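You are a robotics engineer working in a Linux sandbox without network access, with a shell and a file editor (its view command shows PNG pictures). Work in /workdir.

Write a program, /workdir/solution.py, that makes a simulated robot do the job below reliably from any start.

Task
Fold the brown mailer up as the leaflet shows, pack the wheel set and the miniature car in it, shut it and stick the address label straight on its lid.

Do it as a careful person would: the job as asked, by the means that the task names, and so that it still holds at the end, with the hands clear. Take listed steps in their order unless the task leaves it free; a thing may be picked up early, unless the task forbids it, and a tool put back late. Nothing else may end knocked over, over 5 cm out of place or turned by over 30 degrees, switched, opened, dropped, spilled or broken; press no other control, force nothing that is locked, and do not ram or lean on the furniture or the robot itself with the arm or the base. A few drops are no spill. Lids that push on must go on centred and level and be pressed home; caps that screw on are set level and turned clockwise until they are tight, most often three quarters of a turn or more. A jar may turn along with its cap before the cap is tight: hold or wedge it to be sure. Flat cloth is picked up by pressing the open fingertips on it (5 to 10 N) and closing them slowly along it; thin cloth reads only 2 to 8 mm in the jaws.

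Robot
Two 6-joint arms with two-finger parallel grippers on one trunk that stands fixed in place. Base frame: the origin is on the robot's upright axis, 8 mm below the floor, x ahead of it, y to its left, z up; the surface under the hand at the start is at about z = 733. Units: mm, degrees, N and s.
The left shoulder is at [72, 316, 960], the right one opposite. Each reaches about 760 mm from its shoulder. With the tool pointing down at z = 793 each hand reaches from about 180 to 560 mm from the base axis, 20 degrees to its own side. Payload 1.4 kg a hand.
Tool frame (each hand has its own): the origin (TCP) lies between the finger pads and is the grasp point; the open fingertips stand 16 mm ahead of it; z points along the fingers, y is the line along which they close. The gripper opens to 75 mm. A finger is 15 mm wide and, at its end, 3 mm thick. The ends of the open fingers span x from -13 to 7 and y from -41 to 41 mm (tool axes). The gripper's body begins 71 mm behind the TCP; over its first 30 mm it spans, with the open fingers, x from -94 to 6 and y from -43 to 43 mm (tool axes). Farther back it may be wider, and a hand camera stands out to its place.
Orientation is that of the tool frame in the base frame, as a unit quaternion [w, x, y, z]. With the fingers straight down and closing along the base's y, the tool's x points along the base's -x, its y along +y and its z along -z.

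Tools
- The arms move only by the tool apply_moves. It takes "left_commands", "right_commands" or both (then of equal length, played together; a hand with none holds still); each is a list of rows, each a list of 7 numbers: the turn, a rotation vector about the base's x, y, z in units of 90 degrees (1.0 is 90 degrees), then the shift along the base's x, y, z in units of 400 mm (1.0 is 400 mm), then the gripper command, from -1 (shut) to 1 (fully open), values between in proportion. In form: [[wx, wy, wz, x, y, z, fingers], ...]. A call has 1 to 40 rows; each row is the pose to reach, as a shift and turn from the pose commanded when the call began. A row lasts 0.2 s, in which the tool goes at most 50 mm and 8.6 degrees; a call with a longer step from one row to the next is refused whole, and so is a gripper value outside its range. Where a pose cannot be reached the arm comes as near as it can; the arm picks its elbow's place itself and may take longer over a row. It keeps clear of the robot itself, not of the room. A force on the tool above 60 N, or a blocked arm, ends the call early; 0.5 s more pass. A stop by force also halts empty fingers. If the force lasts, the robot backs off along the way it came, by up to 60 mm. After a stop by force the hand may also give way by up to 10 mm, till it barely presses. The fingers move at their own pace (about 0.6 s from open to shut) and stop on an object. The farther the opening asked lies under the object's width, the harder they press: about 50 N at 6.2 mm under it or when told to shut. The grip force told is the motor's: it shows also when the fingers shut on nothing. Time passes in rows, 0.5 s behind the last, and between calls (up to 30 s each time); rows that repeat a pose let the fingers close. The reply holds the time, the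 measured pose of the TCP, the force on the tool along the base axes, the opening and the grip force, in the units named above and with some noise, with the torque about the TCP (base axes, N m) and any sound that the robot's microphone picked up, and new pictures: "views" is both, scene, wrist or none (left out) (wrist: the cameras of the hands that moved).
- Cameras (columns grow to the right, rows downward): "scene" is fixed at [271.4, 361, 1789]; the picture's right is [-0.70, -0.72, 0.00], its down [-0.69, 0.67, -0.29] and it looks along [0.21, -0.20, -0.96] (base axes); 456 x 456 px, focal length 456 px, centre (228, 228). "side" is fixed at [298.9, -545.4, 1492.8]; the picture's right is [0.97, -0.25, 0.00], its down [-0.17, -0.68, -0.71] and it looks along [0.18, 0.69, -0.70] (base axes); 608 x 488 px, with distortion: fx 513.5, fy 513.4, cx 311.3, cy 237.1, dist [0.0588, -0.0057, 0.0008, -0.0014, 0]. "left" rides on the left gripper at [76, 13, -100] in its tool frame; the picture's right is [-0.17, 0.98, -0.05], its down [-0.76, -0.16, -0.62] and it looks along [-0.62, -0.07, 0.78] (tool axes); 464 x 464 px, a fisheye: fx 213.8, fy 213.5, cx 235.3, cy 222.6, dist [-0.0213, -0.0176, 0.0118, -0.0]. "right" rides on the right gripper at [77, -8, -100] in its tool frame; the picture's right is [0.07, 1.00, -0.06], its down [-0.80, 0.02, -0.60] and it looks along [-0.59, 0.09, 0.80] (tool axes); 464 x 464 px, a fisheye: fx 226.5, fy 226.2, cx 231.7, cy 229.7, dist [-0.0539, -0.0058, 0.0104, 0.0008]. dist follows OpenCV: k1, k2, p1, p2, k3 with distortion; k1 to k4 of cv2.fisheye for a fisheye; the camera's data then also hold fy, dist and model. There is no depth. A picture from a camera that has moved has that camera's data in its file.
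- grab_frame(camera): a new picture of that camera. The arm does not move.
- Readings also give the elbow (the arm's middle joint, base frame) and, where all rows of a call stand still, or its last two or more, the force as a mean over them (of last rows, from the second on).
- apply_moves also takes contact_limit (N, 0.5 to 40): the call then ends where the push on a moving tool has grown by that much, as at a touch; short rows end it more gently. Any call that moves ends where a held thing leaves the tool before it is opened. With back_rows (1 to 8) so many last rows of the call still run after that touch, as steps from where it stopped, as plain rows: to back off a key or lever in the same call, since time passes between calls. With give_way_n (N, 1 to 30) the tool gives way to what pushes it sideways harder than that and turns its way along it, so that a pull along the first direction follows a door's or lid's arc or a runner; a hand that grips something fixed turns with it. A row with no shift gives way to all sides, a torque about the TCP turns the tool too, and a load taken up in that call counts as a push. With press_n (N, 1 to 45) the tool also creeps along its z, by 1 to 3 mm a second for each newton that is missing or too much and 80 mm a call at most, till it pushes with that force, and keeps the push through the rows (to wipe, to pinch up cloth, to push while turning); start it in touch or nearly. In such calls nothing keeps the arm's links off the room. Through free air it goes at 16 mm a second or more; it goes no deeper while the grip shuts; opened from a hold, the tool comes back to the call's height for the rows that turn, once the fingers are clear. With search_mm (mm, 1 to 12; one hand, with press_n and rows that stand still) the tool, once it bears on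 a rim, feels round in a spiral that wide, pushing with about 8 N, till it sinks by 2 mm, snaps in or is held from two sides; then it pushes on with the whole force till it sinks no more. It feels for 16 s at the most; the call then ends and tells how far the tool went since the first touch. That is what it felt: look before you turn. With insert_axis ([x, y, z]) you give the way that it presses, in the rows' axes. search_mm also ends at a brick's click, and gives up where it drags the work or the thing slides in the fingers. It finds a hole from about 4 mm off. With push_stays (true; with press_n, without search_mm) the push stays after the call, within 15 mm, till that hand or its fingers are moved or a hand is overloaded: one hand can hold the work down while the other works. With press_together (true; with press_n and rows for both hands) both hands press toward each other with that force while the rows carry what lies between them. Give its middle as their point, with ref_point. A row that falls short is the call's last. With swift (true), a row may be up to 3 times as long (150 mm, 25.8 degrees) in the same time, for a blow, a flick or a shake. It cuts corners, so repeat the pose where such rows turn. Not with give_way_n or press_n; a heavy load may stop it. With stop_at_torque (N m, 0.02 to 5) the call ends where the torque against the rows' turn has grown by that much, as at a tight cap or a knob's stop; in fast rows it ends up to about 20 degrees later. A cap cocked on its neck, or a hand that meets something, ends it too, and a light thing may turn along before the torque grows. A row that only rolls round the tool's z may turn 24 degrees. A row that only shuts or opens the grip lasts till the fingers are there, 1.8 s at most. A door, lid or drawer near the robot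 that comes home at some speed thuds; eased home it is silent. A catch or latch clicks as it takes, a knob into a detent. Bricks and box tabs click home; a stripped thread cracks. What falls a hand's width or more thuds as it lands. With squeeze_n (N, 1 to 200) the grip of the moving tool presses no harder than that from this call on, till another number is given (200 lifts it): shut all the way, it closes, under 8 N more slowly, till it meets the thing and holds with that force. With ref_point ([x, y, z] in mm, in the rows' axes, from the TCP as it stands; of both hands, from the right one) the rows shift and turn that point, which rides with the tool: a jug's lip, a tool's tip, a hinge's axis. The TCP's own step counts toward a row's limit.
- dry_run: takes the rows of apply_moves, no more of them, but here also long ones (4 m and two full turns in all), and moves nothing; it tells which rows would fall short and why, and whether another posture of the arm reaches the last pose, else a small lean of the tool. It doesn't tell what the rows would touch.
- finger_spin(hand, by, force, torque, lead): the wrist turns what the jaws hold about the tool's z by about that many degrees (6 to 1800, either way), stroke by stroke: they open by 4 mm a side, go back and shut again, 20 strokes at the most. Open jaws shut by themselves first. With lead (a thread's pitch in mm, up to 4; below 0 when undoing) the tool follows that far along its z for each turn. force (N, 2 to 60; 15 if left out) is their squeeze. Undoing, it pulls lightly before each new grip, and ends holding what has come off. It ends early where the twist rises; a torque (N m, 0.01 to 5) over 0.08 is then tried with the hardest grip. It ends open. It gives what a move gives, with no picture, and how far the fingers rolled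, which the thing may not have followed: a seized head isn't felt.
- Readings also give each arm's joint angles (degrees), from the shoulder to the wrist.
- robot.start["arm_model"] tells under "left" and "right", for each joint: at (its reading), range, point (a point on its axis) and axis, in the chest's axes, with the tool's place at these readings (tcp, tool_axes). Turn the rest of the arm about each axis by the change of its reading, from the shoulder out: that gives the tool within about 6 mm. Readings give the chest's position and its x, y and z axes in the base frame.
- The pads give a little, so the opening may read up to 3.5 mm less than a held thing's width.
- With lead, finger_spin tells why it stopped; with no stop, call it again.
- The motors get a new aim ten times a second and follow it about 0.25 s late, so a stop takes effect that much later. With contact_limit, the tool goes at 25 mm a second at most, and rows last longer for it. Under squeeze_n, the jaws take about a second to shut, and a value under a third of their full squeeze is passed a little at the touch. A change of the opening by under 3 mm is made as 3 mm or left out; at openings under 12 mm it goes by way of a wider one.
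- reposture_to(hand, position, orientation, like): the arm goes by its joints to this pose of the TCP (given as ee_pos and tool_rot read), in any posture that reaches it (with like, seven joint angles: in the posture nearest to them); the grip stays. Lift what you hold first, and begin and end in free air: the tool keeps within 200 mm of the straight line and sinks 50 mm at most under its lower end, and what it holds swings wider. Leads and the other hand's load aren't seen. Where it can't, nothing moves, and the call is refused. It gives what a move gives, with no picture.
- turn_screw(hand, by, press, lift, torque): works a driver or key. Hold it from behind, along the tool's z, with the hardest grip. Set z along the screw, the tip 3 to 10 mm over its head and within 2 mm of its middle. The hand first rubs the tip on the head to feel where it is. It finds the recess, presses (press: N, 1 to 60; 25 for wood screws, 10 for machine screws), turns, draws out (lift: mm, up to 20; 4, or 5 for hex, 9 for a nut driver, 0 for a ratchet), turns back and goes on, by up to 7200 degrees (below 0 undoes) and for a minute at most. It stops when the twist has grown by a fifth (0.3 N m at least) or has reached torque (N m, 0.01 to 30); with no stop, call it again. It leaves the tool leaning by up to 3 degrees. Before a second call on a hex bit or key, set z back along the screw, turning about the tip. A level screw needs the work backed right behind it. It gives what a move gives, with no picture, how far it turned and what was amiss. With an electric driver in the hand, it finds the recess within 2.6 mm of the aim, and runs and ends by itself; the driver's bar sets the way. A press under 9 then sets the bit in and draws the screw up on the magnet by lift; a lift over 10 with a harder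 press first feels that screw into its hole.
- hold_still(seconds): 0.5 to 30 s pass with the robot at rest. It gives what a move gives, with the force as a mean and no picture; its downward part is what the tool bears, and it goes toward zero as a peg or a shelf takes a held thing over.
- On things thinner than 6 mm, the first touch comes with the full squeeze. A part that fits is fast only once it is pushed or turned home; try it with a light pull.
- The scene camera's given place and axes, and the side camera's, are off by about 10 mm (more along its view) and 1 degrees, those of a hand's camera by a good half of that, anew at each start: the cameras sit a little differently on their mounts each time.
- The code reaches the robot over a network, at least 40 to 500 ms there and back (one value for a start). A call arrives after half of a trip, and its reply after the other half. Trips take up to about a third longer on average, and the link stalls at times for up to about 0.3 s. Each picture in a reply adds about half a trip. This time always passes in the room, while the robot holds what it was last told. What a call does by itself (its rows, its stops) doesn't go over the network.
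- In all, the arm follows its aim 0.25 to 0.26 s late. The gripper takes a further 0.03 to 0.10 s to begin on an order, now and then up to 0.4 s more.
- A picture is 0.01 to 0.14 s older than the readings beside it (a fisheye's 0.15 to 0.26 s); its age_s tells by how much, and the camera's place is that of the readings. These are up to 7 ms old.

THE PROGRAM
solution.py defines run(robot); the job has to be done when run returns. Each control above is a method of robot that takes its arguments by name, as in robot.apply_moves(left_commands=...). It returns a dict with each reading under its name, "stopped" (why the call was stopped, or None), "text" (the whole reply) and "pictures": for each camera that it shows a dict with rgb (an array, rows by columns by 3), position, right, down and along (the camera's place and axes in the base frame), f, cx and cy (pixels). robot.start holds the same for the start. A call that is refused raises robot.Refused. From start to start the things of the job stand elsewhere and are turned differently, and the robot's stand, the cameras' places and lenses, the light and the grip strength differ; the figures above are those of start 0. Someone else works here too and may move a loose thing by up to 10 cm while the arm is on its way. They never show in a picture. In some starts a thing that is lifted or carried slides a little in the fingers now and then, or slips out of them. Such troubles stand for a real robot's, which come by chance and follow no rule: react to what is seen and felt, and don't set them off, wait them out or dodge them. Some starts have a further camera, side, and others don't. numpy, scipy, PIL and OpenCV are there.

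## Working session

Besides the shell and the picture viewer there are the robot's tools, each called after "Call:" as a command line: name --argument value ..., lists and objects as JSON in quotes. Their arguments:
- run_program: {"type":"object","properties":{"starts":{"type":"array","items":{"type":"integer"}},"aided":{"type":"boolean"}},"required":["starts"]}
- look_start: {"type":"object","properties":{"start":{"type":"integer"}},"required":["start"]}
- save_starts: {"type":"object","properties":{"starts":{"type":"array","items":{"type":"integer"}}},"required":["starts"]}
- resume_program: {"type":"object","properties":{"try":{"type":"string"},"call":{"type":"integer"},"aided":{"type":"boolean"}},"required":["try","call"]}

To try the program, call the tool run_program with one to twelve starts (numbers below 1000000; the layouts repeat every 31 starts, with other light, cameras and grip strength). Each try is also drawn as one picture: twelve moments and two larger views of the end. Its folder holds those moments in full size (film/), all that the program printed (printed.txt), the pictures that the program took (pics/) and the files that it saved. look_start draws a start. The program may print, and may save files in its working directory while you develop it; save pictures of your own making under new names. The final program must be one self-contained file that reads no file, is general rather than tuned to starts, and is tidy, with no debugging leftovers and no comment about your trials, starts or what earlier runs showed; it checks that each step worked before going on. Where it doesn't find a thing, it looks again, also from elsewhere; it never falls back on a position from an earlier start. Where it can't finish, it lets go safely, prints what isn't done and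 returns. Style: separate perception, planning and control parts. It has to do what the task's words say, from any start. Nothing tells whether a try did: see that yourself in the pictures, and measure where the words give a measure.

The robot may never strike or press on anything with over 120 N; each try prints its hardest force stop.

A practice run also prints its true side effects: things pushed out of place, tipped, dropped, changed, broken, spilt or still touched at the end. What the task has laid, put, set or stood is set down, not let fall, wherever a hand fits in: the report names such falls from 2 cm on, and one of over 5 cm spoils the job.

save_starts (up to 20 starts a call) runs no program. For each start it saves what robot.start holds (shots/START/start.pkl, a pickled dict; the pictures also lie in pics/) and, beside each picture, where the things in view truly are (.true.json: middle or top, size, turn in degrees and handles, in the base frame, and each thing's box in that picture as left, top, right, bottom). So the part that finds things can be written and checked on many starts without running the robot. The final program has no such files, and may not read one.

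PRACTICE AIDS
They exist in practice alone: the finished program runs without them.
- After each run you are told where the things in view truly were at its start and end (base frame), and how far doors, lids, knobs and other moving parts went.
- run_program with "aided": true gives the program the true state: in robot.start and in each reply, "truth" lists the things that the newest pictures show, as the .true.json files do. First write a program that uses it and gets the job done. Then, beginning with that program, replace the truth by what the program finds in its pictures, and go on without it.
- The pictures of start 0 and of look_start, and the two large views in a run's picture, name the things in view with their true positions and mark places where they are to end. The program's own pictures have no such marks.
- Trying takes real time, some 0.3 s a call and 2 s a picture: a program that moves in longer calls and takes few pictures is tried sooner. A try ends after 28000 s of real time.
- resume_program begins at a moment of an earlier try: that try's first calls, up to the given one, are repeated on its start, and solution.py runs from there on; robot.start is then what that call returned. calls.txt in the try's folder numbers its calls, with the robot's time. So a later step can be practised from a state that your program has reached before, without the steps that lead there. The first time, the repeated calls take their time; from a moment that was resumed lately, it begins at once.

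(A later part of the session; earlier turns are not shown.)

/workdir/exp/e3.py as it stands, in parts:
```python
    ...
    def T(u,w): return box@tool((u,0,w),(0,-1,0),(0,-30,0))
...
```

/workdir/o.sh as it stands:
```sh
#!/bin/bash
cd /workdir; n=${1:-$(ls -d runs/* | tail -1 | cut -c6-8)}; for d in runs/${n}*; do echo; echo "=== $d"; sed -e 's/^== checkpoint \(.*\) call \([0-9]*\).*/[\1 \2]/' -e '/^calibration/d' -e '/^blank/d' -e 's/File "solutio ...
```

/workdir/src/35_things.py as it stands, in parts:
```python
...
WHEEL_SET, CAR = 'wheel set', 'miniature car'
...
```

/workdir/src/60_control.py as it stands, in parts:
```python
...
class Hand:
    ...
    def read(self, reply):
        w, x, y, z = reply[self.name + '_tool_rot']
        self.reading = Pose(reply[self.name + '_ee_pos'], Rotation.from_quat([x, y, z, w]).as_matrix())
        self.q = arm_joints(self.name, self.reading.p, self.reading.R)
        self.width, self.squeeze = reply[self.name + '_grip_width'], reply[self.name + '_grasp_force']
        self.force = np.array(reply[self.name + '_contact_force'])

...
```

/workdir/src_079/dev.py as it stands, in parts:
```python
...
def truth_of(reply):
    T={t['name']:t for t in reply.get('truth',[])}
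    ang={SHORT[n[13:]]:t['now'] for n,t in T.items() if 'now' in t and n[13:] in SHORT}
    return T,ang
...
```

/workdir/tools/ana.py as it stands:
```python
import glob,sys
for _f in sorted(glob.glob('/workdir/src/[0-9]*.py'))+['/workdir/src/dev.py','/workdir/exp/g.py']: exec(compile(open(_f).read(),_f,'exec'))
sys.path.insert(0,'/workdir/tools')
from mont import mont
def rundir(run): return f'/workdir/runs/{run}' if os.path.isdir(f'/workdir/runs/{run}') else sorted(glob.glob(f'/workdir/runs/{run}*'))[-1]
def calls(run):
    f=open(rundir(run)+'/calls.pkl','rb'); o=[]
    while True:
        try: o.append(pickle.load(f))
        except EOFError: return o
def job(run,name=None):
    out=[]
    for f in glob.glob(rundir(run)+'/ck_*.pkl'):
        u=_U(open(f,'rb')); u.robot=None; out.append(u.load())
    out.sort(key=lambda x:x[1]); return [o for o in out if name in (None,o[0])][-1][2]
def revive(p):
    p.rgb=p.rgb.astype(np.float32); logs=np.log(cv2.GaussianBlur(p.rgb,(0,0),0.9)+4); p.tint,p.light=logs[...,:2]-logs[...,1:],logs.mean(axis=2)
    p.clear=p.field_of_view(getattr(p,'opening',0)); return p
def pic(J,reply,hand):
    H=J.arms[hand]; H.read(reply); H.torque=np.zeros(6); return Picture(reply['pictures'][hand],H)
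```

Call:
run_program --starts '[84,85,86,87,89,90]' --aided true

```text
start 84: the program ran to its end; ended at 121 s after 33 calls; force stops 0; side effects: none; picture: runs/092_start84/film.png
truly, at the start (base frame, mm): brown mailer middle [398.0, 82.0, 733.0], turned -118.0 degrees; wheel set middle [363.0, 303.0, 741.0], turned 92.0 degrees; brown mailer inside top [402.0, 80.0, 735.0], turned -118.0 degrees; miniature car middle [436.0, 453.0, 742.0], turned 50.0 degrees; address label middle [415.0, -287.0, 807.0], turned -106.0 degrees; brown mailer right front ear middle [273.0, 26.0, 733.0], turned to -0.0 degrees (shut 90.0, open 0.0); brown mailer right wall top middle [325.0, -54.0, 733.0], turned to 0.0 degrees (shut 90.0, open 0.0); brown mailer right outer wall middle [342.0, -24.0, 733.0], turned to -0.0 degrees (shut 90.0, open 0.0); brown mailer left front ear middle [376.0, 217.0, 733.0], turned to -0.0 degrees (shut 90.0, open 0.0); brown mailer right inner wall middle [309.0, -85.0, 733.0], turned to 0.0 degrees (shut 90.0, open 0.0); brown mailer left inner wall middle [488.0, 249.0, 733.0], turned to 0.0 degrees (shut 90.0, open 0.0); brown mailer left wall top middle [472.0, 218.0, 733.0], turned to 0.0 degrees (shut 90.0, open 0.0); brown mailer right back ear middle [421.0, -53.0, 733.0], turned to 0.0 degrees (shut 90.0, open 0.0); brown mailer front wall middle [324.0, 122.0, 733.0], turned to 0.0 degrees (shut 90.0, open 0.0); brown mailer left outer wall middle [455.0, 188.0, 733.0], turned to -0.0 degrees (shut 90.0, open 0.0); brown mailer back wall middle [473.0, 42.0, 733.0], turned to -0.0 degrees (shut 90.0, open 0.0)
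truly, at the end (base frame, mm): brown mailer middle [398.0, 82.0, 733.0], turned -118.0 degrees; wheel set middle [281.0, 336.0, 741.0], turned 81.0 degrees; brown mailer inside top [402.0, 80.0, 735.0], turned -118.0 degrees; miniature car middle [436.0, 453.0, 742.0], turned 50.0 degrees; address label middle [415.0, -287.0, 807.0], turned -106.0 degrees; brown mailer back wall middle [473.0, 42.0, 733.0], turned to -0.0 degrees (shut 90.0, open 0.0); brown mailer right back ear middle [421.0, -53.0, 733.0], turned to 0.0 degrees (shut 90.0, open 0.0); brown mailer right outer wall middle [342.0, -24.0, 733.0], turned to -0.0 degrees (shut 90.0, open 0.0); brown mailer right wall top middle [325.0, -54.0, 733.0], turned to 0.0 degrees (shut 90.0, open 0.0); brown mailer lid middle [547.0, 2.0, 733.0], turned to -0.0 degrees (shut 90.0, open 0.0); brown mailer front wall middle [324.0, 122.0, 733.0], turned to 0.0 degrees (shut 90.0, open 0.0); brown mailer right lid wing middle [499.0, -86.0, 733.0], turned to 0.0 degrees (shut 90.0, open 0.0); brown mailer right front ear middle [273.0, 26.0, 733.0], turned to -0.0 degrees (shut 90.0, open 0.0); brown mailer right inner wall middle [309.0, -85.0, 733.0], turned to 0.0 degrees (shut 90.0, open 0.0); brown mailer left back ear middle [523.0, 138.0, 733.0], turned to 0.0 degrees (shut 90.0, open 0.0); brown mailer left outer wall middle [455.0, 188.0, 733.0], turned to -0.0 degrees (shut 90.0, open 0.0)
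truly, parts that move: brown mailer right front ear turns from 90 (shut) to 0 (open) degrees: -0 at the start, -0 to -0 on the way, -0 at the end; brown mailer right wall top turns from 90 (shut) to 0 (open) degrees: 0 at the start, 0 to 0 on the way, 0 at the end; brown mailer right outer wall turns from 90 (shut) to 0 (open) degrees: -0 at the start, -0 to -0 on the way, -0 at the end; brown mailer left front ear turns from 90 (shut) to 0 (open) degrees: -0 at the start, -0 to -0 on the way, -0 at the end; brown mailer right inner wall turns from 90 (shut) to 0 (open) degrees: 0 at the start, 0 to 0 on the way, 0 at the end; brown mailer left inner wall turns from 90 (shut) to 0 (open) degrees: 0 at the start, 0 to 0 on the way, 0 at the end; brown mailer left wall top turns from 90 (shut) to 0 (open) degrees: 0 at the start, 0 to 0 on the way, 0 at the end; brown mailer right back ear turns from 90 (shut) to 0 (open) degrees: 0 at the start, 0 to 0 on the way, 0 at the end

start 85: the program ran to its end; ended at 1113 s after 458 calls; force stops 0; side effects: none; picture: runs/092_start85/film.png
truly, at the start (base frame, mm): brown mailer middle [291.0, 31.0, 719.0], turned -87.0 degrees; wheel set middle [436.0, 450.0, 726.0], turned -43.0 degrees; brown mailer inside top [295.0, 31.0, 720.0], turned -87.0 degrees; miniature car middle [356.0, 326.0, 727.0], turned 85.0 degrees; address label middle [420.0, -296.0, 792.0], turned -80.0 degrees; brown mailer right outer wall middle [297.0, -89.0, 719.0], turned to -0.0 degrees (shut 90.0, open 0.0); brown mailer left inner wall middle [282.0, 220.0, 719.0], turned to 0.0 degrees (shut 90.0, open 0.0); brown mailer right back ear middle [380.0, -73.0, 719.0], turned to 0.0 degrees (shut 90.0, open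 0.0); brown mailer right wall top middle [299.0, -124.0, 719.0], turned to 0.0 degrees (shut 90.0, open 0.0); brown mailer left wall top middle [284.0, 186.0, 719.0], turned to 0.0 degrees (shut 90.0, open 0.0); brown mailer right inner wall middle [301.0, -158.0, 719.0], turned to 0.0 degrees (shut 90.0, open 0.0); brown mailer left outer wall middle [286.0, 151.0, 719.0], turned to -0.0 degrees (shut 90.0, open 0.0); brown mailer right front ear middle [213.0, -81.0, 719.0], turned to -0.0 degrees (shut 90.0, open 0.0); brown mailer back wall middle [377.0, 35.0, 719.0], turned to -0.0 degrees (shut 90.0, open 0.0); brown mailer left back ear middle [370.0, 143.0, 719.0], turned to 0.0 degrees (shut 90.0, open 0.0); brown mailer right lid wing middle [465.0, -61.0, 719.0], turned to 0.0 degrees (shut 90.0, open 0.0)
truly, at the end (base frame, mm): brown mailer middle [401.0, 97.0, 719.0], turned -89.0 degrees; wheel set middle [395.0, 74.0, 729.0], turned 0.0 degrees; brown mailer inside top [405.0, 97.0, 720.0], turned -89.0 degrees; miniature car middle [391.0, 131.0, 730.0], turned -180.0 degrees; address label middle [400.0, 98.0, 781.0], turned -88.0 degrees; lemon jelly jar middle [308.0, -636.0, 749.0], turned -58.0 degrees; grape jelly jar middle [360.0, -661.0, 749.0], turned -61.0 degrees; cherry jelly jar middle [309.0, -721.0, 749.0], turned -92.0 degrees; mint jelly jar middle [399.0, -720.0, 749.0], turned -41.0 degrees; label feeder middle [462.0, -288.0, 755.0], turned -80.0 degrees; brown mailer left wall top middle [399.0, 182.0, 782.0], turned to 88.5 degrees (shut 90.0, open 0.0); brown mailer left front ear middle [369.0, 182.0, 749.0], turned to 89.6 degrees (shut 90.0, open 0.0); jelly jar lid middle [490.0, -728.0, 723.0], turned -89.0 degrees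; brown mailer left outer wall middle [399.0, 186.0, 750.0], turned to 89.6 degrees (shut 90.0, open 0.0); brown mailer left inner wall middle [399.0, 179.0, 751.0], turned to 90.8 degrees (shut 90.0, open 0.0); brown mailer left lid wing middle [401.0, 173.0, 756.0], turned to 94.1 degrees (shut 90.0, open 0.0)
truly, parts that move: brown mailer right outer wall turns from 90 (shut) to 0 (open) degrees: -0 at the start, -0.1 to 90.5 on the way, 89.6 at the end; brown mailer left inner wall turns from 90 (shut) to 0 (open) degrees: 0 at the start, -0.4 to 133.3 on the way, 90.8 at the end; brown mailer right back ear turns from 90 (shut) to 0 (open) degrees: 0 at the start, -59.8 to 169.4 on the way, 90 at the end; brown mailer right wall top turns from 90 (shut) to 0 (open) degrees: 0 at the start, 0 to 91.1 on the way, 90.2 at the end; brown mailer left wall top turns from 90 (shut) to 0 (open) degrees: 0 at the start, 0 to 90.7 on the way, 88.5 at the end; brown mailer right inner wall turns from 90 (shut) to 0 (open) degrees: 0 at the start, 0 to 104 on the way, 89.1 at the end; brown mailer left outer wall turns from 90 (shut) to 0 (open) degrees: -0 at the start, -0.1 to 90.6 on the way, 89.6 at the end; brown mailer right front ear turns from 90 (shut) to 0 (open) degrees: -0 at the start, -27.9 to 171.9 on the way, 89.9 at the end

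start 86: the program ran to its end; ended at 1150 s after 482 calls; force stops 0; side effects: none; picture: runs/092_start86/film.png
truly, at the start (base frame, mm): brown mailer middle [381.0, 20.0, 735.0], turned 162.0 degrees; wheel set middle [526.0, 185.0, 743.0], turned 81.0 degrees; brown mailer inside top [380.0, 16.0, 737.0], turned 162.0 degrees; miniature car middle [409.0, 296.0, 743.0], turned 40.0 degrees; address label middle [385.0, -403.0, 809.0], turned -96.0 degrees; brown mailer lid middle [328.0, -140.0, 735.0], turned to -0.0 degrees (shut 90.0, open 0.0); brown mailer right front ear middle [305.0, 134.0, 735.0], turned to -0.0 degrees (shut 90.0, open 0.0); brown mailer right lid wing middle [233.0, -108.0, 735.0], turned to 0.0 degrees (shut 90.0, open 0.0); brown mailer front wall middle [408.0, 101.0, 735.0], turned to 0.0 degrees (shut 90.0, open 0.0); brown mailer tuck flap middle [303.0, -215.0, 735.0], turned to -0.0 degrees (shut 90.0, open 0.0); brown mailer back wall middle [354.0, -61.0, 735.0], turned to -0.0 degrees (shut 90.0, open 0.0); brown mailer left lid wing middle [423.0, -171.0, 735.0], turned to 0.0 degrees (shut 90.0, open 0.0); brown mailer right back ear middle [252.0, -25.0, 735.0], turned to 0.0 degrees (shut 90.0, open 0.0); brown mailer right outer wall middle [267.0, 58.0, 735.0], turned to -0.0 degrees (shut 90.0, open 0.0); brown mailer left back ear middle [458.0, -93.0, 735.0], turned to 0.0 degrees (shut 90.0, open 0.0); brown mailer right wall top middle [234.0, 69.0, 735.0], turned to -0.0 degrees (shut 90.0, open 0.0)
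truly, at the end (base frame, mm): brown mailer middle [407.0, 98.0, 735.0], turned -89.0 degrees; wheel set middle [396.0, 76.0, 746.0], turned -179.0 degrees; brown mailer inside top [411.0, 98.0, 737.0], turned -89.0 degrees; miniature car middle [403.0, 135.0, 746.0], turned 0.0 degrees; address label middle [394.0, 96.0, 798.0], turned -89.0 degrees; lemon jelly jar middle [209.0, -701.0, 766.0], turned -67.0 degrees; label feeder middle [427.0, -407.0, 771.0], turned -96.0 degrees; grape jelly jar middle [298.0, -713.0, 766.0], turned -118.0 degrees; peach jelly jar middle [345.0, -701.0, 766.0], turned -44.0 degrees; cherry jelly jar middle [197.0, -785.0, 766.0], turned -101.0 degrees; mint jelly jar middle [286.0, -797.0, 766.0], turned -50.0 degrees; jelly jar lid middle [384.0, -746.0, 740.0], turned -98.0 degrees; brown mailer left wall top middle [406.0, 183.0, 798.0], turned to 90.2 degrees (shut 90.0, open 0.0); crate cover middle [123.0, 855.0, 813.0], its own corners [[-171.0, 588.0, 814.0], [324.0, 527.0, 813.0], [416.0, 1120.0, 813.0], [-79.0, 1181.0, 813.0]], 100% lying open; brown mailer left front ear middle [376.0, 183.0, 766.0], turned to 89.5 degrees (shut 90.0, open 0.0); brown mailer left outer wall middle [406.0, 187.0, 767.0], turned to 89.6 degrees (shut 90.0, open 0.0)
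truly, parts that move: brown mailer lid turns from 90 (shut) to 0 (open) degrees: -0 at the start, -25.1 to 91.4 on the way, 91.4 at the end; brown mailer right front ear turns from 90 (shut) to 0 (open) degrees: -0 at the start, -27.9 to 164.3 on the way, 89.7 at the end; brown mailer right lid wing turns from 90 (shut) to 0 (open) degrees: 0 at the start, -1.4 to 161.8 on the way, 94.3 at the end; brown mailer front wall turns from 90 (shut) to 0 (open) degrees: 0 at the start, 0 to 147 on the way, 89.2 at the end; brown mailer tuck flap turns from 90 (shut) to 0 (open) degrees: -0 at the start, -56.1 to 119.9 on the way, 88.2 at the end; brown mailer back wall turns from 90 (shut) to 0 (open) degrees: -0 at the start, -0 to 151.4 on the way, 91.2 at the end; brown mailer left lid wing turns from 90 (shut) to 0 (open) degrees: 0 at the start, -7.9 to 162.3 on the way, 94.3 at the end; brown mailer right back ear turns from 90 (shut) to 0 (open) degrees: 0 at the start, -45.5 to 171.8 on the way, 89.7 at the end

start 87: the program ran to its end; ended at 1271 s after 488 calls; force stops 0; side effects: miniature car was let fall 3 cm into its place; picture: runs/092_start87/film.png
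truly, at the start (base frame, mm): brown mailer middle [425.0, -39.0, 719.0], turned -116.0 degrees; wheel set middle [595.0, 215.0, 727.0], turned -139.0 degrees; brown mailer inside top [428.0, -41.0, 721.0], turned -116.0 degrees; miniature car middle [470.0, 261.0, 728.0], turned -164.0 degrees; address label middle [330.0, -469.0, 793.0], turned -96.0 degrees; brown mailer right wall top middle [356.0, -178.0, 719.0], turned to 0.0 degrees (shut 90.0, open 0.0); brown mailer right outer wall middle [372.0, -147.0, 719.0], turned to -0.0 degrees (shut 90.0, open 0.0); brown mailer right inner wall middle [341.0, -209.0, 719.0], turned to 0.0 degrees (shut 90.0, open 0.0); brown mailer right back ear middle [452.0, -174.0, 719.0], turned to 0.0 degrees (shut 90.0, open 0.0); brown mailer right front ear middle [302.0, -100.0, 719.0], turned to -0.0 degrees (shut 90.0, open 0.0); brown mailer right lid wing middle [532.0, -204.0, 719.0], turned to 0.0 degrees (shut 90.0, open 0.0); brown mailer back wall middle [501.0, -77.0, 719.0], turned to -0.0 degrees (shut 90.0, open 0.0); brown mailer front wall middle [349.0, -2.0, 719.0], turned to 0.0 degrees (shut 90.0, open 0.0); brown mailer lid middle [576.0, -114.0, 719.0], turned to -0.0 degrees (shut 90.0, open 0.0); label feeder middle [373.0, -474.0, 755.0], turned -96.0 degrees; brown mailer left back ear middle [547.0, 21.0, 719.0], turned to 0.0 degrees (shut 90.0, open 0.0)
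truly, at the end (base frame, mm): brown mailer middle [393.0, 96.0, 719.0], turned -87.0 degrees; wheel set middle [393.0, 74.0, 730.0], turned -178.0 degrees; brown mailer inside top [397.0, 97.0, 721.0], turned -87.0 degrees; miniature car middle [388.0, 124.0, 731.0], turned 179.0 degrees; address label middle [393.0, 97.0, 782.0], turned -88.0 degrees; label feeder middle [373.0, -474.0, 755.0], turned -96.0 degrees; crate cover middle [126.0, 800.0, 796.0], its own corners [[-142.0, 507.0, 798.0], [357.0, 492.0, 797.0], [393.0, 1091.0, 797.0], [-106.0, 1106.0, 797.0]], 100% lying open; lemon jelly jar middle [357.0, -741.0, 750.0], turned -62.0 degrees; grape jelly jar middle [447.0, -745.0, 750.0], turned -113.0 degrees; brown mailer left wall top middle [389.0, 182.0, 782.0], turned to 90.1 degrees (shut 90.0, open 0.0); brown mailer left front ear middle [359.0, 180.0, 750.0], turned to 89.5 degrees (shut 90.0, open 0.0); cherry jelly jar middle [353.0, -826.0, 750.0], turned -96.0 degrees; brown mailer left outer wall middle [389.0, 185.0, 751.0], turned to 89.6 degrees (shut 90.0, open 0.0); brown mailer left inner wall middle [389.0, 178.0, 751.0], turned to 89.2 degrees (shut 90.0, open 0.0); brown mailer left lid wing middle [391.0, 172.0, 757.0], turned to 93.2 degrees (shut 90.0, open 0.0); brown mailer left back ear middle [419.0, 183.0, 749.0], turned to 89.5 degrees (shut 90.0, open 0.0)
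truly, parts that move: brown mailer right wall top turns from 90 (shut) to 0 (open) degrees: 0 at the start, 0 to 91.5 on the way, 89.9 at the end; brown mailer right outer wall turns from 90 (shut) to 0 (open) degrees: -0 at the start, -0.1 to 90.7 on the way, 89.6 at the end; brown mailer right inner wall turns from 90 (shut) to 0 (open) degrees: 0 at the start, -0.4 to 135.1 on the way, 89.4 at the end; brown mailer right back ear turns from 90 (shut) to 0 (open) degrees: 0 at the start, -58.6 to 171.6 on the way, 89.9 at the end; brown mailer right front ear turns from 90 (shut) to 0 (open) degrees: -0 at the start, -53.7 to 171.9 on the way, 89.8 at the end; brown mailer right lid wing turns from 90 (shut) to 0 (open) degrees: 0 at the start, -1.4 to 161.1 on the way, 93.9 at the end; brown mailer back wall turns from 90 (shut) to 0 (open) degrees: -0 at the start, -0.1 to 155.1 on the way, 91.1 at the end; brown mailer front wall turns from 90 (shut) to 0 (open) degrees: 0 at the start, 0 to 154 on the way, 89.3 at the end

start 89: the program ran to its end; ended at 406 s after 150 calls; force stops 0; side effects: none; picture: runs/092_start89/film.png
truly, at the start (base frame, mm): brown mailer middle [339.0, 9.0, 732.0], turned -112.0 degrees; wheel set middle [541.0, 217.0, 739.0], turned 63.0 degrees; brown mailer inside top [343.0, 8.0, 733.0], turned -112.0 degrees; miniature car middle [354.0, 259.0, 741.0], turned 146.0 degrees; address label middle [435.0, -402.0, 806.0], turned -131.0 degrees; brown mailer right front ear middle [221.0, -60.0, 732.0], turned to -0.0 degrees (shut 90.0, open 0.0); brown mailer right outer wall middle [294.0, -102.0, 732.0], turned to -0.0 degrees (shut 90.0, open 0.0); brown mailer right wall top middle [281.0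, -134.0, 732.0], turned to 0.0 degrees (shut 90.0, open 0.0); brown mailer left front ear middle [302.0, 141.0, 732.0], turned to -0.0 degrees (shut 90.0, open 0.0); brown mailer right inner wall middle [268.0, -166.0, 732.0], turned to 0.0 degrees (shut 90.0, open 0.0); brown mailer front wall middle [260.0, 41.0, 732.0], turned to 0.0 degrees (shut 90.0, open 0.0); brown mailer left outer wall middle [384.0, 121.0, 732.0], turned to -0.0 degrees (shut 90.0, open 0.0); brown mailer right back ear middle [376.0, -122.0, 732.0], turned to 0.0 degrees (shut 90.0, open 0.0); brown mailer left wall top middle [397.0, 153.0, 732.0], turned to 0.0 degrees (shut 90.0, open 0.0); brown mailer left inner wall middle [410.0, 185.0, 732.0], turned to 0.0 degrees (shut 90.0, open 0.0); brown mailer back wall middle [418.0, -22.0, 732.0], turned to -0.0 degrees (shut 90.0, open 0.0)
truly, at the end (base frame, mm): brown mailer middle [420.0, 64.0, 732.0], turned 8.0 degrees; wheel set middle [592.0, 313.0, 739.0], turned 1.0 degrees; brown mailer inside top [420.0, 68.0, 734.0], turned 8.0 degrees; miniature car middle [495.0, 375.0, 741.0], turned -171.0 degrees; address label middle [435.0, -402.0, 806.0], turned -131.0 degrees; brown mailer front wall middle [432.0, -20.0, 732.0], turned to 0.1 degrees (shut 90.0, open 0.0); brown mailer left front ear middle [324.0, -33.0, 732.0], turned to 0.1 degrees (shut 90.0, open 0.0); brown mailer right front ear middle [539.0, -4.0, 732.0], turned to 0.1 degrees (shut 90.0, open 0.0); brown mailer left outer wall middle [301.0, 48.0, 732.0], turned to 0.0 degrees (shut 90.0, open 0.0); brown mailer left wall top middle [267.0, 43.0, 732.0], turned to -0.0 degrees (shut 90.0, open 0.0); brown mailer right outer wall middle [539.0, 80.0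, 732.0], turned to 0.2 degrees (shut 90.0, open 0.0); label feeder middle [468.0, -430.0, 768.0], turned -131.0 degrees; brown mailer left inner wall middle [233.0, 39.0, 732.0], turned to -0.0 degrees (shut 90.0, open 0.0); brown mailer right wall top middle [574.0, 85.0, 732.0], turned to 0.1 degrees (shut 90.0, open 0.0); brown mailer right inner wall middle [608.0, 90.0, 732.0], turned to 0.1 degrees (shut 90.0, open 0.0); brown mailer back wall middle [409.0, 149.0, 732.0], turned to 0.0 degrees (shut 90.0, open 0.0)
truly, parts that move: brown mailer right front ear turns from 90 (shut) to 0 (open) degrees: -0 at the start, -0 to 0.1 on the way, 0.1 at the end; brown mailer right outer wall turns from 90 (shut) to 0 (open) degrees: -0 at the start, -0 to 0.3 on the way, 0.2 at the end; brown mailer right wall top turns from 90 (shut) to 0 (open) degrees: 0 at the start, 0 to 0.1 on the way, 0.1 at the end; brown mailer left front ear turns from 90 (shut) to 0 (open) degrees: -0 at the start, -0 to 0.1 on the way, 0.1 at the end; brown mailer right inner wall turns from 90 (shut) to 0 (open) degrees: 0 at the start, 0 to 0.1 on the way, 0.1 at the end; brown mailer front wall turns from 90 (shut) to 0 (open) degrees: 0 at the start, 0 to 1 on the way, 0.1 at the end; brown mailer left outer wall turns from 90 (shut) to 0 (open) degrees: -0 at the start, -0 to 0.1 on the way, 0 at the end; brown mailer right back ear turns from 90 (shut) to 0 (open) degrees: 0 at the start, 0 to 0.1 on the way, 0.1 at the end

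start 90: the program ran to its end; ended at 1734 s after 608 calls; force stops 0; side effects: none; picture: runs/092_start90/film.png
truly, at the start (base frame, mm): brown mailer middle [483.0, 93.0, 720.0], turned -168.0 degrees; wheel set middle [367.0, 301.0, 727.0], turned 179.0 degrees; brown mailer inside top [484.0, 89.0, 721.0], turned -168.0 degrees; miniature car middle [494.0, 321.0, 729.0], turned 42.0 degrees; address label middle [555.0, -312.0, 793.0], turned -89.0 degrees; brown mailer right inner wall middle [298.0, 54.0, 720.0], turned to -0.0 degrees (shut 90.0, open 0.0); brown mailer right back ear middle [394.0, -11.0, 720.0], turned to 0.0 degrees (shut 90.0, open 0.0); brown mailer right wall top middle [332.0, 61.0, 720.0], turned to -0.0 degrees (shut 90.0, open 0.0); brown mailer right outer wall middle [366.0, 68.0, 720.0], turned to -0.0 degrees (shut 90.0, open 0.0); brown mailer right lid wing middle [420.0, -93.0, 720.0], turned to 0.0 degrees (shut 90.0, open 0.0); brown mailer right front ear middle [359.0, 152.0, 720.0], turned to -0.0 degrees (shut 90.0, open 0.0); brown mailer back wall middle [501.0, 10.0, 720.0], turned to -0.0 degrees (shut 90.0, open 0.0); brown mailer lid middle [518.0, -72.0, 720.0], turned to -0.0 degrees (shut 90.0, open 0.0); brown mailer front wall middle [465.0, 176.0, 720.0], turned to 0.0 degrees (shut 90.0, open 0.0); brown mailer tuck flap middle [535.0, -150.0, 720.0], turned to -0.0 degrees (shut 90.0, open 0.0); brown mailer left lid wing middle [616.0, -51.0, 720.0], turned to 0.0 degrees (shut 90.0, open 0.0)
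truly, at the end (base frame, mm): brown mailer middle [415.0, 96.0, 720.0], turned -89.0 degrees; wheel set middle [413.0, 74.0, 730.0], turned -179.0 degrees; brown mailer inside top [419.0, 96.0, 721.0], turned -89.0 degrees; miniature car middle [407.0, 132.0, 732.0], turned 1.0 degrees; address label middle [585.0, -320.0, 793.0], turned -93.0 degrees; brown mailer left wall top middle [413.0, 181.0, 783.0], turned to 88.7 degrees (shut 90.0, open 0.0); brown mailer lid middle [415.0, 96.0, 780.0], turned to 91.4 degrees (shut 90.0, open 0.0); brown mailer left lid wing middle [414.0, 171.0, 757.0], turned to 94.4 degrees (shut 90.0, open 0.0); brown mailer left back ear middle [442.0, 181.0, 749.0], turned to 89.5 degrees (shut 90.0, open 0.0); brown mailer left inner wall middle [413.0, 177.0, 752.0], turned to 90.6 degrees (shut 90.0, open 0.0); brown mailer left outer wall middle [413.0, 184.0, 751.0], turned to 89.6 degrees (shut 90.0, open 0.0); brown mailer left front ear middle [383.0, 180.0, 750.0], turned to 89.5 degrees (shut 90.0, open 0.0); brown mailer back wall middle [468.0, 97.0, 751.0], turned to 91.1 degrees (shut 90.0, open 0.0); brown mailer tuck flap middle [364.0, 94.0, 750.0], turned to 88.1 degrees (shut 90.0, open 0.0); brown mailer front wall middle [361.0, 94.0, 751.0], turned to 89.3 degrees (shut 90.0, open 0.0); brown mailer right wall top middle [417.0, 10.0, 783.0], turned to 90.6 degrees (shut 90.0, open 0.0)
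truly, parts that move: brown mailer right inner wall turns from 90 (shut) to 0 (open) degrees: -0 at the start, -0.1 to 124.4 on the way, 88.8 at the end; brown mailer right back ear turns from 90 (shut) to 0 (open) degrees: 0 at the start, -48 to 172 on the way, 90 at the end; brown mailer right wall top turns from 90 (shut) to 0 (open) degrees: -0 at the start, -0.5 to 91.7 on the way, 90.6 at the end; brown mailer right outer wall turns from 90 (shut) to 0 (open) degrees: -0 at the start, -0 to 90.7 on the way, 89.6 at the end; brown mailer right lid wing turns from 90 (shut) to 0 (open) degrees: 0 at the start, -1.4 to 161.4 on the way, 93.7 at the end; brown mailer right front ear turns from 90 (shut) to 0 (open) degrees: -0 at the start, -27.9 to 171.5 on the way, 89.5 at the end; brown mailer back wall turns from 90 (shut) to 0 (open) degrees: -0 at the start, -0 to 152.1 on the way, 91.1 at the end; brown mailer lid turns from 90 (shut) to 0 (open) degrees: -0 at the start, -24.4 to 91.5 on the way, 91.4 at the end
```

```bash
cd /workdir && ./o.sh
```

```text
=== runs/092_start84
table [223.3 571.4 731.2] 3 564.0 feeder [441.2 -306.4] -105 stations 420,40,10:1 420,20,-90:0 380,120,-80:3 460,0,-90:0 400,100,-90:3
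[survey 20]
 #24 l[357 298 738] e[0 -1 12] F[2 -2 -11] w75 
locate_good | locate_good | tries | <run_path>.Failure: the wheel set was not found

=== runs/092_start85
table [193.9 515.9 722.3] 0 472.0 feeder [461.9 -290.1] -81 stations 420,40,10:1 420,20,-90:0 380,140,-80:4 450,20,-90:3 410,100,-90:3
[survey 20]
 #51 fit 0.49 [2 4 1]
[slide_blank 76][prise_edges 102][back_wall 130]
 #139 r[45 -14 25] e[-7 -10 -4] F[1 9 -16] w0 rfe=-28 F=147 lfe=-28
[front_wall 143][left_ears 190]
#205 heard: click, click
[left_wall 211][right_ears 253]
#261 heard: click, click
[right_wall 269][pack 310][crease_lid 363]
 #380 l[-15 23 134] e[0 1 0] F[-1 -2 -5] w48 lid=11 flap=120
 #381 l[-15 -24 73] e[1 1 1] F[1 2 -4] w46 lid=72 flap=112
 #382 l[-15 -41 74] e[0 10 1] F[-1 -1 -2] w75 flap=102
 #383 l[-15 -42 60] e[0 10 0] F[0 -2 -3] w75 lid=88 flap=91
[shut 390]
label [2.3 -10. 0. 0. 0. -0.4] 0.7692307692307693
[stick_label 407]
label [-0. 0.4 0. 0. 0. 0.7] 1.0
[smooth_label 451]
=== runs/092_start86
table [252.1 452.3 739.5] -8 492.0 feeder [417. -406.7] -96 stations 410,40,10:2 420,20,-90:1 420,20,-90:3 420,20,-90:2 400,100,-90:4
[survey 20][slide_blank 86][prise_edges 112][back_wall 140]
 #148 r[45 -22 31] e[-3 -11 -6] F[4 4 -4] w0 F=135
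 #149 r[45 -14 25] e[-2 -13 -5] F[0 8 -15] w0 rfe=-28 F=147 lfe=-28
 #153 fit 0.64 [0 -2 0] lfe=-16(-12)
[front_wall 153][left_ears 200]
#215 heard: click, click
 #217 l[-76 30 20] e[-3 -8 -11] F[0 0 -29] w28 
[left_wall 221][right_ears 254]
#263 heard: click, click
[right_wall 269][pack 301][crease_lid 354]
 #371 l[-15 23 134] e[-1 -2 -1] F[0 -2 -2] w48 lid=13 flap=120
 #372 l[-15 -24 73] e[0 4 4] F[0 1 -6] w46 lid=68
 #373 l[-15 -41 74] e[0 15 3] F[-1 -1 -3] w75 F=88 flap=104
 #374 l[-15 -42 60] e[-1 13 1] F[-1 -4 -3] w75 lid=86 flap=94
 #375 l[-15 -42 60] e[-3 11 -4] F[-2 0 -14] w75 lid=91 flap=88
[shut 381]
label [1.1 11.3 -0. -0. 0. -0.4] 0.5192307692307693
label [1.1 11.3 0. -0. 0. 0.4] 0.5384615384615384
label [1.1 11.3 -0. 0. 0. 0. ] 0.5192307692307693
label [1.5 11.2 -0. 0. 0. 0.8] 0.5384615384615384
label [1.8 11.6 0. 0. -0. 0.4] 0.5192307692307693
label [1.8 10.9 0. -0. -0. -0.4] 0.5192307692307693
label [-0.4 12. -0. -0. 0. 0.8] 0.5384615384615384
label [0. 12. 0. 0. 0. 0.7] 0.5384615384615384
label [-0.4 12.4 -0. -0. -0. 0.7] 0.5192307692307693
[stick_label 431]
label [2.3 -12.4 0. 0. 0. 0. ] 1.0
[smooth_label 475]
=== runs/092_start87
table [305.1 417. 718.1] -2 460.0 feeder [385.4 -469.9] -93 stations 420,40,0:1 450,0,-90:0 450,0,-90:0 450,0,-90:0 410,100,-90:2
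[survey 20][slide_blank 97]
 #105 l[0 237 23] e[-2 -15 -13] F[-1 2 -30] w12 
 #106 l[0 244 10] e[-4 -26 -7] F[-3 3 -31] w0 
[prise_edges 135][back_wall 163]
 #171 r[45 -22 31] e[-15 -6 -4] F[5 6 -5] w0 F=135 lfe=-2
 #172 r[45 -14 25] e[-14 -6 -6] F[1 7 -15] w0 rfe=-54 F=154 lfe=-54
[front_wall 176]
 #186 l[-90 -100 102] e[1 -1 -2] F[-2 0 1] w40 B=81 F=89 moved[19 -39 -86] t0
[left_ears 223]
#245 heard: click, click
[left_wall 251][right_ears 284]
#302 heard: click, click
[right_wall 308][pack 340][crease_lid 393]
 #410 l[-15 23 134] e[0 -1 -2] F[0 -1 -3] w48 lid=12 flap=119
 #411 l[-15 -24 73] e[0 1 0] F[0 3 -6] w46 lid=74 flap=110
 #412 l[-15 -41 74] e[0 13 1] F[0 -2 -3] w75 F=88 lid=71 flap=103 moved[-2 -5 3] t0
 #413 l[-15 -42 60] e[0 12 -1] F[-1 -3 -3] w75 lid=89 flap=91
 #414 l[-15 -42 60] e[-4 10 -3] F[0 0 -18] w75 lid=91 flap=88
[shut 420]
label [3. -11.3 0. 0. 0. 0. ] 0.8076923076923077
[stick_label 437]
label [0. 0.8 0. 0. 0. -0.4] 1.0
[smooth_label 481]
=== runs/092_start89
table [210.7 456.2 734.8] 0 444.0 feeder [466.7 -425.8] -129 stations 410,40,10:2 420,20,-90:0 420,20,-90:2 420,20,-90:2 400,100,-90:3
[survey 20][slide_blank 85]
 #93 l[0 237 23] e[-6 -14 -4] F[-1 -2 -33] w58 flap=42 moved[0 -11 1] t0
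 #94 l[0 244 10] e[-8 -14 -5] F[-2 -1 -28] w60 flap=10
 #95 l[0 247 10] e[-6 -10 -2] F[1 -1 -6] w70 flap=13
 #106 r[-45 -73 27] e[4 33 -14] F[2 0 -30] w25 moved[8 24 -1] t0
 #107 r[-45 -81 12] e[5 30 -6] F[0 -2 -26] w0 moved[-2 -20 3] t0
 #108 r[-45 -84 12] e[9 8 -1] F[-1 -1 -5] w75 moved[2 9 0] t0
 #117 r[-45 -82 4] e[-4 -2 -3] F[3 8 -31] w70 moved[1 6 0] t0
#118 stopped in row 6 (right hand): the held thing left the tool
 #119 r[-45 -73 27] e[3 26 -20] F[-2 -1 -30] w0 moved[1 7 2] t0
 #120 r[-45 -81 12] e[-1 18 -10] F[-1 -3 -31] w0 moved[-5 -13 2] t0
 #121 r[-45 -84 12] e[2 1 0] F[-1 0 -9] w75 moved[3 10 -1] t0
 #122 r[-45 -92 96] e[-11 -6 -10] F[-2 -1 0] w75 moved[-6 -5 0] t0
 #133 r[-45 -73 27] e[1 28 -14] F[2 -1 -31] w21 moved[7 13 -1] t0
 #134 r[-45 -81 12] e[2 35 -7] F[-1 -4 -27] w0 moved[0 -9 1] t0
 #135 r[-45 -84 12] e[5 11 -1] F[0 0 -6] w75 moved[3 6 -1] t0
 #145 r[-45 -73 27] e[3 33 -19] F[0 -2 -27] w0 moved[7 10 -2] t0
 #146 r[-45 -81 12] e[3 37 -7] F[0 -3 -27] w0 
 #147 r[-45 -84 12] e[5 12 -1] F[-2 -1 -4] w75 moved[1 6 -1] t0
prise_edges | prise_up | tries | <run_path>.Failure: the front could not be bent up

=== runs/092_start90
table [218.4 529.3 719.1] 9 480.0 feeder [599.1 -320.8] -87 stations 420,40,10:1 440,20,-90:0 440,20,-90:2 440,20,-90:1 410,100,-90:2
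[survey 20]
 #49 fit 0.33 [55 -1 2]
 #57 fit 0.29 [38 -2 1]
 #65 fit 0.53 [5 -1 0]
 #78 fit 0.50 [2 3 0]
[slide_blank 111]
 #132 r[-45 -73 27] e[-5 23 -22] F[-2 -3 -26] w0 
 #133 r[-45 -81 12] e[-6 31 -10] F[-1 -3 -24] w0 
 #144 r[-45 -73 27] e[-8 18 -13] F[-2 -2 -30] w38 F=8
Backing off: the right hand did not get to its place
[prise_edges 166][back_wall 194]
 #207 fit 0.65 [-2 -1 -1] lfe=-17(-12)
[front_wall 207][left_ears 254]
#277 heard: click, click
[left_wall 283][right_ears 316]
 #327 r[76 30 20] e[0 -10 -10] F[-1 0 -26] w28 
 #356 fit 0.76 [3 -4 0] rbe=100(90) rfe=98(90) rT=36(41)
 #357 fit 0.80 [0 -2 0] rbe=100(90) rfe=98(90)
#359 stopped in row 26 (right hand): the held thing left the tool
#373 heard: click, click
 #375 r[76 30 20] e[0 -9 -11] F[1 -1 -25] w28 
[right_wall 381][pack 414][crease_lid 467]
 #484 l[-15 23 134] e[-1 0 -1] F[0 -2 -3] w49 lid=10 flap=120
 #485 l[-15 -24 73] e[0 5 5] F[0 1 -5] w47 lid=67 flap=116
 #486 l[-15 -41 74] e[-1 15 3] F[0 -1 -4] w75 flap=104
 #487 l[-15 -42 60] e[-1 15 2] F[0 -2 -4] w75 lid=86 flap=94
 #488 l[-15 -42 60] e[-3 15 -2] F[0 0 -16] w75 lid=91 flap=88
[shut 494]
label [-19.5 -13. 0. 0. -0. -3.4] 0.019230769230769232
label [-16.4 -15.6 0. -0. 0. -3.1] 0.019230769230769232
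label [-10.1 -6.4 0. 0. 0. 2.9] 0.0
label [3.6 -6.1 0. 0. 0. -12.3] 0.0
label [-16.7 -5. 0. -0. -0. 11.6] 0.019230769230769232
label [3.6 -4.7 0. 0. 0. -4.1] 0.0
label [-12. -10.5 0. -0. 0. 0.7] 0.019230769230769232
#544 left hand out of reach (row 5: meet the other arm; short by 4.0 mm and 3.0 degrees)
label [-20.8 -19.1 0. 0. 0. -8.2] 0.038461538461538464
label [-6.1 -6.8 0. -0. 0. 1.4] 0.019230769230769232
[stick_label 560]
label [-8.1 -5.6 0. 0. 0. -3.7] 0.0
label [-2.7 -8.1 0. 0. 0. 1.4] 0.0
label [-4.6 -5.9 0. 0. 0. 3.8] 0.0
run | do | smooth_label | <run_path>.Failure: the label does not lie straight on the lid
```

```bash
cd /workdir; cat src/54_goods.py; cat > /tmp/t6.py <<'EOF'
exec(open('/workdir/tools/ana.py').read())
C=calls('092_start84')
for n in range(19,33):
    name,kw,r=C[n]; T,_=truth_of(r); print(n,name,r.get('left_ee_pos'),r.get('left_grip_width'),list(r['pictures']),T.get(WHEEL_SET,{}).get('centre'),T.get(WHEEL_SET,{}).get('yaw'))
EOF
python3 /tmp/t6.py
```

```text
# =====================================================================================================
# Planning: the goods and the label
# =====================================================================================================

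PACKING_LEAN, GRASP_HEIGHT = 30.0, 7.0
PACKING_PLACES = {WHEEL_SET: 24.0, CAR: -34.0}


class Grasp:
    """The left fingers across a good, leaning along it toward the camera's side."""

    def __init__(self, good, yaw, lean, roll=0.0, off_centre=0.0):
        self.lean, self.opening = lean, min(OPEN, good.size[1] + 28)
        self.fits_box = lean >= PACKING_LEAN and not off_centre
        tip = pointing((off_centre - 3, 0, GRASP_HEIGHT + abs(sin(roll)) * self.opening / 3), X, (lean, 0))
        self.hold = Pose(tip.p, turn(roll * X) @ tip.R)
        self.pose = level_pose(*good.pose.p, yaw) @ self.hold


def plan_grasp(arm, good, others, reserve):
    """The squarest grasp that the arm reaches with room for the fingers, one that fits into the box first; or None."""
    options = [(abs(lean - PACKING_LEAN) + 100 * (lean < PACKING_LEAN) + abs(skew) + 2 * abs(roll) + 9 * abs(off_centre),
                good.pose.yaw + flip + skew, lean, roll, off_centre) for lean, flip, skew, roll, off_centre
               in product((0, 10, 20, 30, 36, 42, 48), (0, 180), (0, -8, 8, -16, 16), (0, -5, 5, -10, 10), (0, -22, 22))]
    for _, *option in sorted(options):
        grasp = Grasp(good, *option)
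        if all(arm.reserves(grasp.pose.shifted(w * Z)).min() > reserve for w in (0, 50)):
            for grasp.opening in (grasp.opening, good.size[1] + 14):
                if all(other.distance(grasp.pose @ gripper_hull(grasp.opening)).min() > 2 for other in others):
                    return grasp
    return None


def take_good(grasp):
    return [Move(LEFT, [Step(grasp.pose.shifted(60 * Z), grasp.opening)], FAST), Move(LEFT, [grasp.pose], BRISK, rest=1),
            Move(LEFT, [Step(grasp.pose, 0)], rest=5, squeeze_n=20)]


def lower_good(path, goal):
    return [Move(LEFT, path, BRISK, carrying=True), Move(LEFT, [goal.shifted(2 * Z)], rest=1, carrying=True),
            Move(LEFT, [Step(goal, 0, -3 * Z)], rest=1)]


def leave_good(pose, width):
    return [Move(LEFT, [Step(pose.shifted(2 * Z), min(OPEN, width + 12))], rest=3, snap=True, squeeze_n=FULL_SQUEEZE),
            Move(LEFT, [pose.shifted(50 * Z), pose.shifted(85 * Z)], BRISK)]


def packing_pose(u, grasp):
    return level_pose(u, 1.3 * (grasp.lean - PACKING_LEAN) - 4, CARD, -90) @ grasp.hold


def way_into_box(start, inside):
    """In the box's frame: from before the box over its front wall, from elsewhere round its left end and over the end wall."""
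    u, v, _ = start.p
    if u > -170 and v < 0:
        out, over = [(u, v, 100)], [(u / 2, -80, 100)]
    else:
        out, over = [(min(u, -230), v, 40)] if v > 0 else [], [(-210, -10, 60), (-160, -15, 92)]
    over += [(inside.p[0], -15, 92), inside.p + 45 * Z]
    return [start.shifted(33 * Z), *[Pose(point, start.R) for point in out], *[Pose(point, inside.R) for point in over]]


def rake(good):
    """Draws a good that can't be grasped toward the left shoulder, or pushes it off if it lies too near."""
    homeward = (arm_foot(LEFT) - good.pose.p) * (1, 1, 0)
    way, lean = (unit(homeward), 50) if np.linalg.norm(homeward) > 400 else (-unit(homeward), 20)
    behind = np.max((good.pose.p - good.footprint()) @ way)
    tip = pointing(good.pose.p - (behind + 24) * way + 6 * Z, np.cross(homeward, Z), lean * way)
    return [Move(LEFT, [Step(tip.shifted(45 * Z), 0)], FAST), Move(LEFT, [tip, tip.shifted(110 * way)]),
            Move(LEFT, [tip.shifted(100 * way + 60 * Z)], BRISK)]


LABEL_PLACE = Pose((0, 0, 63))
PINCH_POINT = vec(0, -27, 0)
LABEL_VIEWS = [pointing((-76 * cos(side), 9 - 76 * sin(side), w), (cos(side), sin(side))) for w in (170, 200, 235) for side in (-50, -90, -20)]
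BESIDE_LABEL = [Move(LEFT, [Step(pointing((-230, 60, 190), (1, -1)), 0)], FAST)]


class Pinch:
    """The right fingers on the label's free end: the camera on one side, the hand swung aside in the plane of the jaws.

    Its moves are given in the frame of the label as it lies flat, on the feeder or on the lid.
    """

    def __init__(self, side, swing, tilt):
        self.tilt, self.lowest = tilt, 12 + 0.3 * max(side * swing, 0)
        self.awkwardness = abs(swing) / 3 + tilt / 2 - 2 * side
        self.hold = pointing(PINCH_POINT, side * X, (0, -90)) @ Pose(R=turn(side * swing * Y))

    @staticmethod
    def label_at(v, w, tilt):
        return Pose((0, v, w), turn(-tilt * X)) @ Pose(-PINCH_POINT)

    def at(self, v, w, tilt, grip=0.0):
        """The lower fingertip at this place."""
        return Step(self.label_at(v, w, tilt) @ self.hold.shifted(grip / 2 * Z), grip)

    def peel(self):
        """The lower finger comes up from under the overhang, so that the label bends and isn't pushed end on."""
        under = 4 + 12 * sin(self.tilt) / cos(self.tilt)
        wide = (under + 9) / cos(self.tilt)
        return [Move(RIGHT, [self.at(-38, 40, self.tilt, wide)], FAST), Move(RIGHT, [self.at(-46, 5, self.tilt, wide)], BRISK),
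                Move(RIGHT, [self.at(v, -under, self.tilt, wide) for v in (-44, -28)], rest=1),
                Move(RIGHT, [self.at(-16 - 10 * cos(self.tilt), 10 * sin(self.tilt), self.tilt)], CREEP, rest=4, squeeze_n=FULL_SQUEEZE),
                Move(RIGHT, [self.at(-28, 55, self.tilt)], CREEP), Move(RIGHT, [self.at(-28, 95, self.tilt)])]

    def show(self):
        return [Move(RIGHT, [self.at(-15, 62, 32)], BRISK, rest=4)]

    def lay(self):
        path = [self.at(PINCH_POINT[1] + w ** 2 / 120, w, 27 + w / 8) for w in np.linspace(42, self.lowest, 4)]
        return [Move(RIGHT, path, rest=1)]

    def leave(self):
        path = [self.at(PINCH_POINT[1] + self.lowest ** 2 / 120 - back, self.lowest, 28, 8) for back in (0, 24)]
        return [Move(RIGHT, path[:1], rest=3), Move(RIGHT, path[1:], CREEP), Move(RIGHT, [path[1].pose.shifted((130, 10, 50))], BRISK)]

    def correct(self, seen):
        """Takes in where the label is seen while it is shown; gives how far it sat askew in the fingers."""
        aside, ahead, *_, skew = difference(self.shown, seen)
        self.hold = level_pose(aside, ahead, 0, skew).inverse() @ self.hold
        return abs(skew)

    shown = label_at(-15, 62, 36)


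def plan_pinch(arm, label, places):
    """The squarest pinch that the arm reaches on the feeder and at one of the places where the label may have to go."""
    def lack(moves, frame):
        return max(JOINT_RESERVE + 2 - min(arm.reserves(frame @ step.pose).min() for move in moves for step in move.steps), 0)

    def cost(pinch):
        return pinch.awkwardness + 5 * (lack(pinch.peel()[1:-1], label) + min(lack(pinch.lay() + pinch.leave()[:2], place) for place in places))

    return min((Pinch(*values) for values in product((1, -1), range(-60, 61, 10), (32, 40, 48, 55))), key=cost)


def press_label(u, v, lean):
    def at(w, force=0.0):
        return Step(pointing((u, v, w), NEAR_SIDE, (lean, 0)), 0, -force * Z)

    return [Move(LEFT, [at(18)], BRISK), Move(LEFT, [at(0), at(0, 8)], rest=2), Move(LEFT, [at(0), at(18)], BRISK)]


PIN_LABEL = press_label(0, 28, -25)[:2]
SMOOTH_LABEL = [move for u, v in ((0, 33), (0, 20), (0, 7), (0, -7), (0, -20), (0, -33), (20, -33), (20, 0), (20, 33), (-20, 33), (-20, 0), (-20, -33))
                for move in press_label(u, v, -15)]
19 apply_moves [359.2, 366.5, 1036.7] 0.0 ['left'] [363.0, 303.0, 741.0] 92.0
20 apply_moves [359.2, 366.5, 1036.7] 0.0 ['right'] [363.0, 303.0, 741.0] 92.0
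21 apply_moves [359.2, 366.4, 1036.7] 0.0 [] [363.0, 303.0, 741.0] 92.0
22 apply_moves [398.5, 303.7, 921.9] 0.0 ['left'] [363.0, 303.0, 741.0] 92.0
23 apply_moves [359.4, 304.7, 814.5] 75.0 [] [328.0, 317.0, 741.0] 94.0
24 apply_moves [360.7, 305.1, 765.8] 75.0 [] [297.0, 329.0, 741.0] 94.0
25 apply_moves [358.4, 304.5, 752.0] 0.0 [] [321.0, 330.0, 754.0] 88.0
26 apply_moves [358.8, 304.6, 752.0] 74.5 [] [281.0, 336.0, 741.0] 81.0
27 apply_moves [360.7, 305.1, 841.2] 74.5 [] [281.0, 336.0, 741.0] 81.0
28 apply_moves [397.8, 301.4, 922.9] 0.0 ['left'] [281.0, 336.0, 741.0] 81.0
29 apply_moves [382.0, 439.0, 931.1] 0.0 ['left'] [281.0, 336.0, 741.0] 81.0
30 apply_moves [517.8, 422.3, 957.7] 0.0 ['left'] [281.0, 336.0, 741.0] 81.0
31 apply_moves [385.2, 174.9, 937.9] 0.0 ['left'] [281.0, 336.0, 741.0] 81.0
32 apply_moves [535.1, 206.7, 956.4] 0.0 ['left'] [281.0, 336.0, 741.0] 81.0
```

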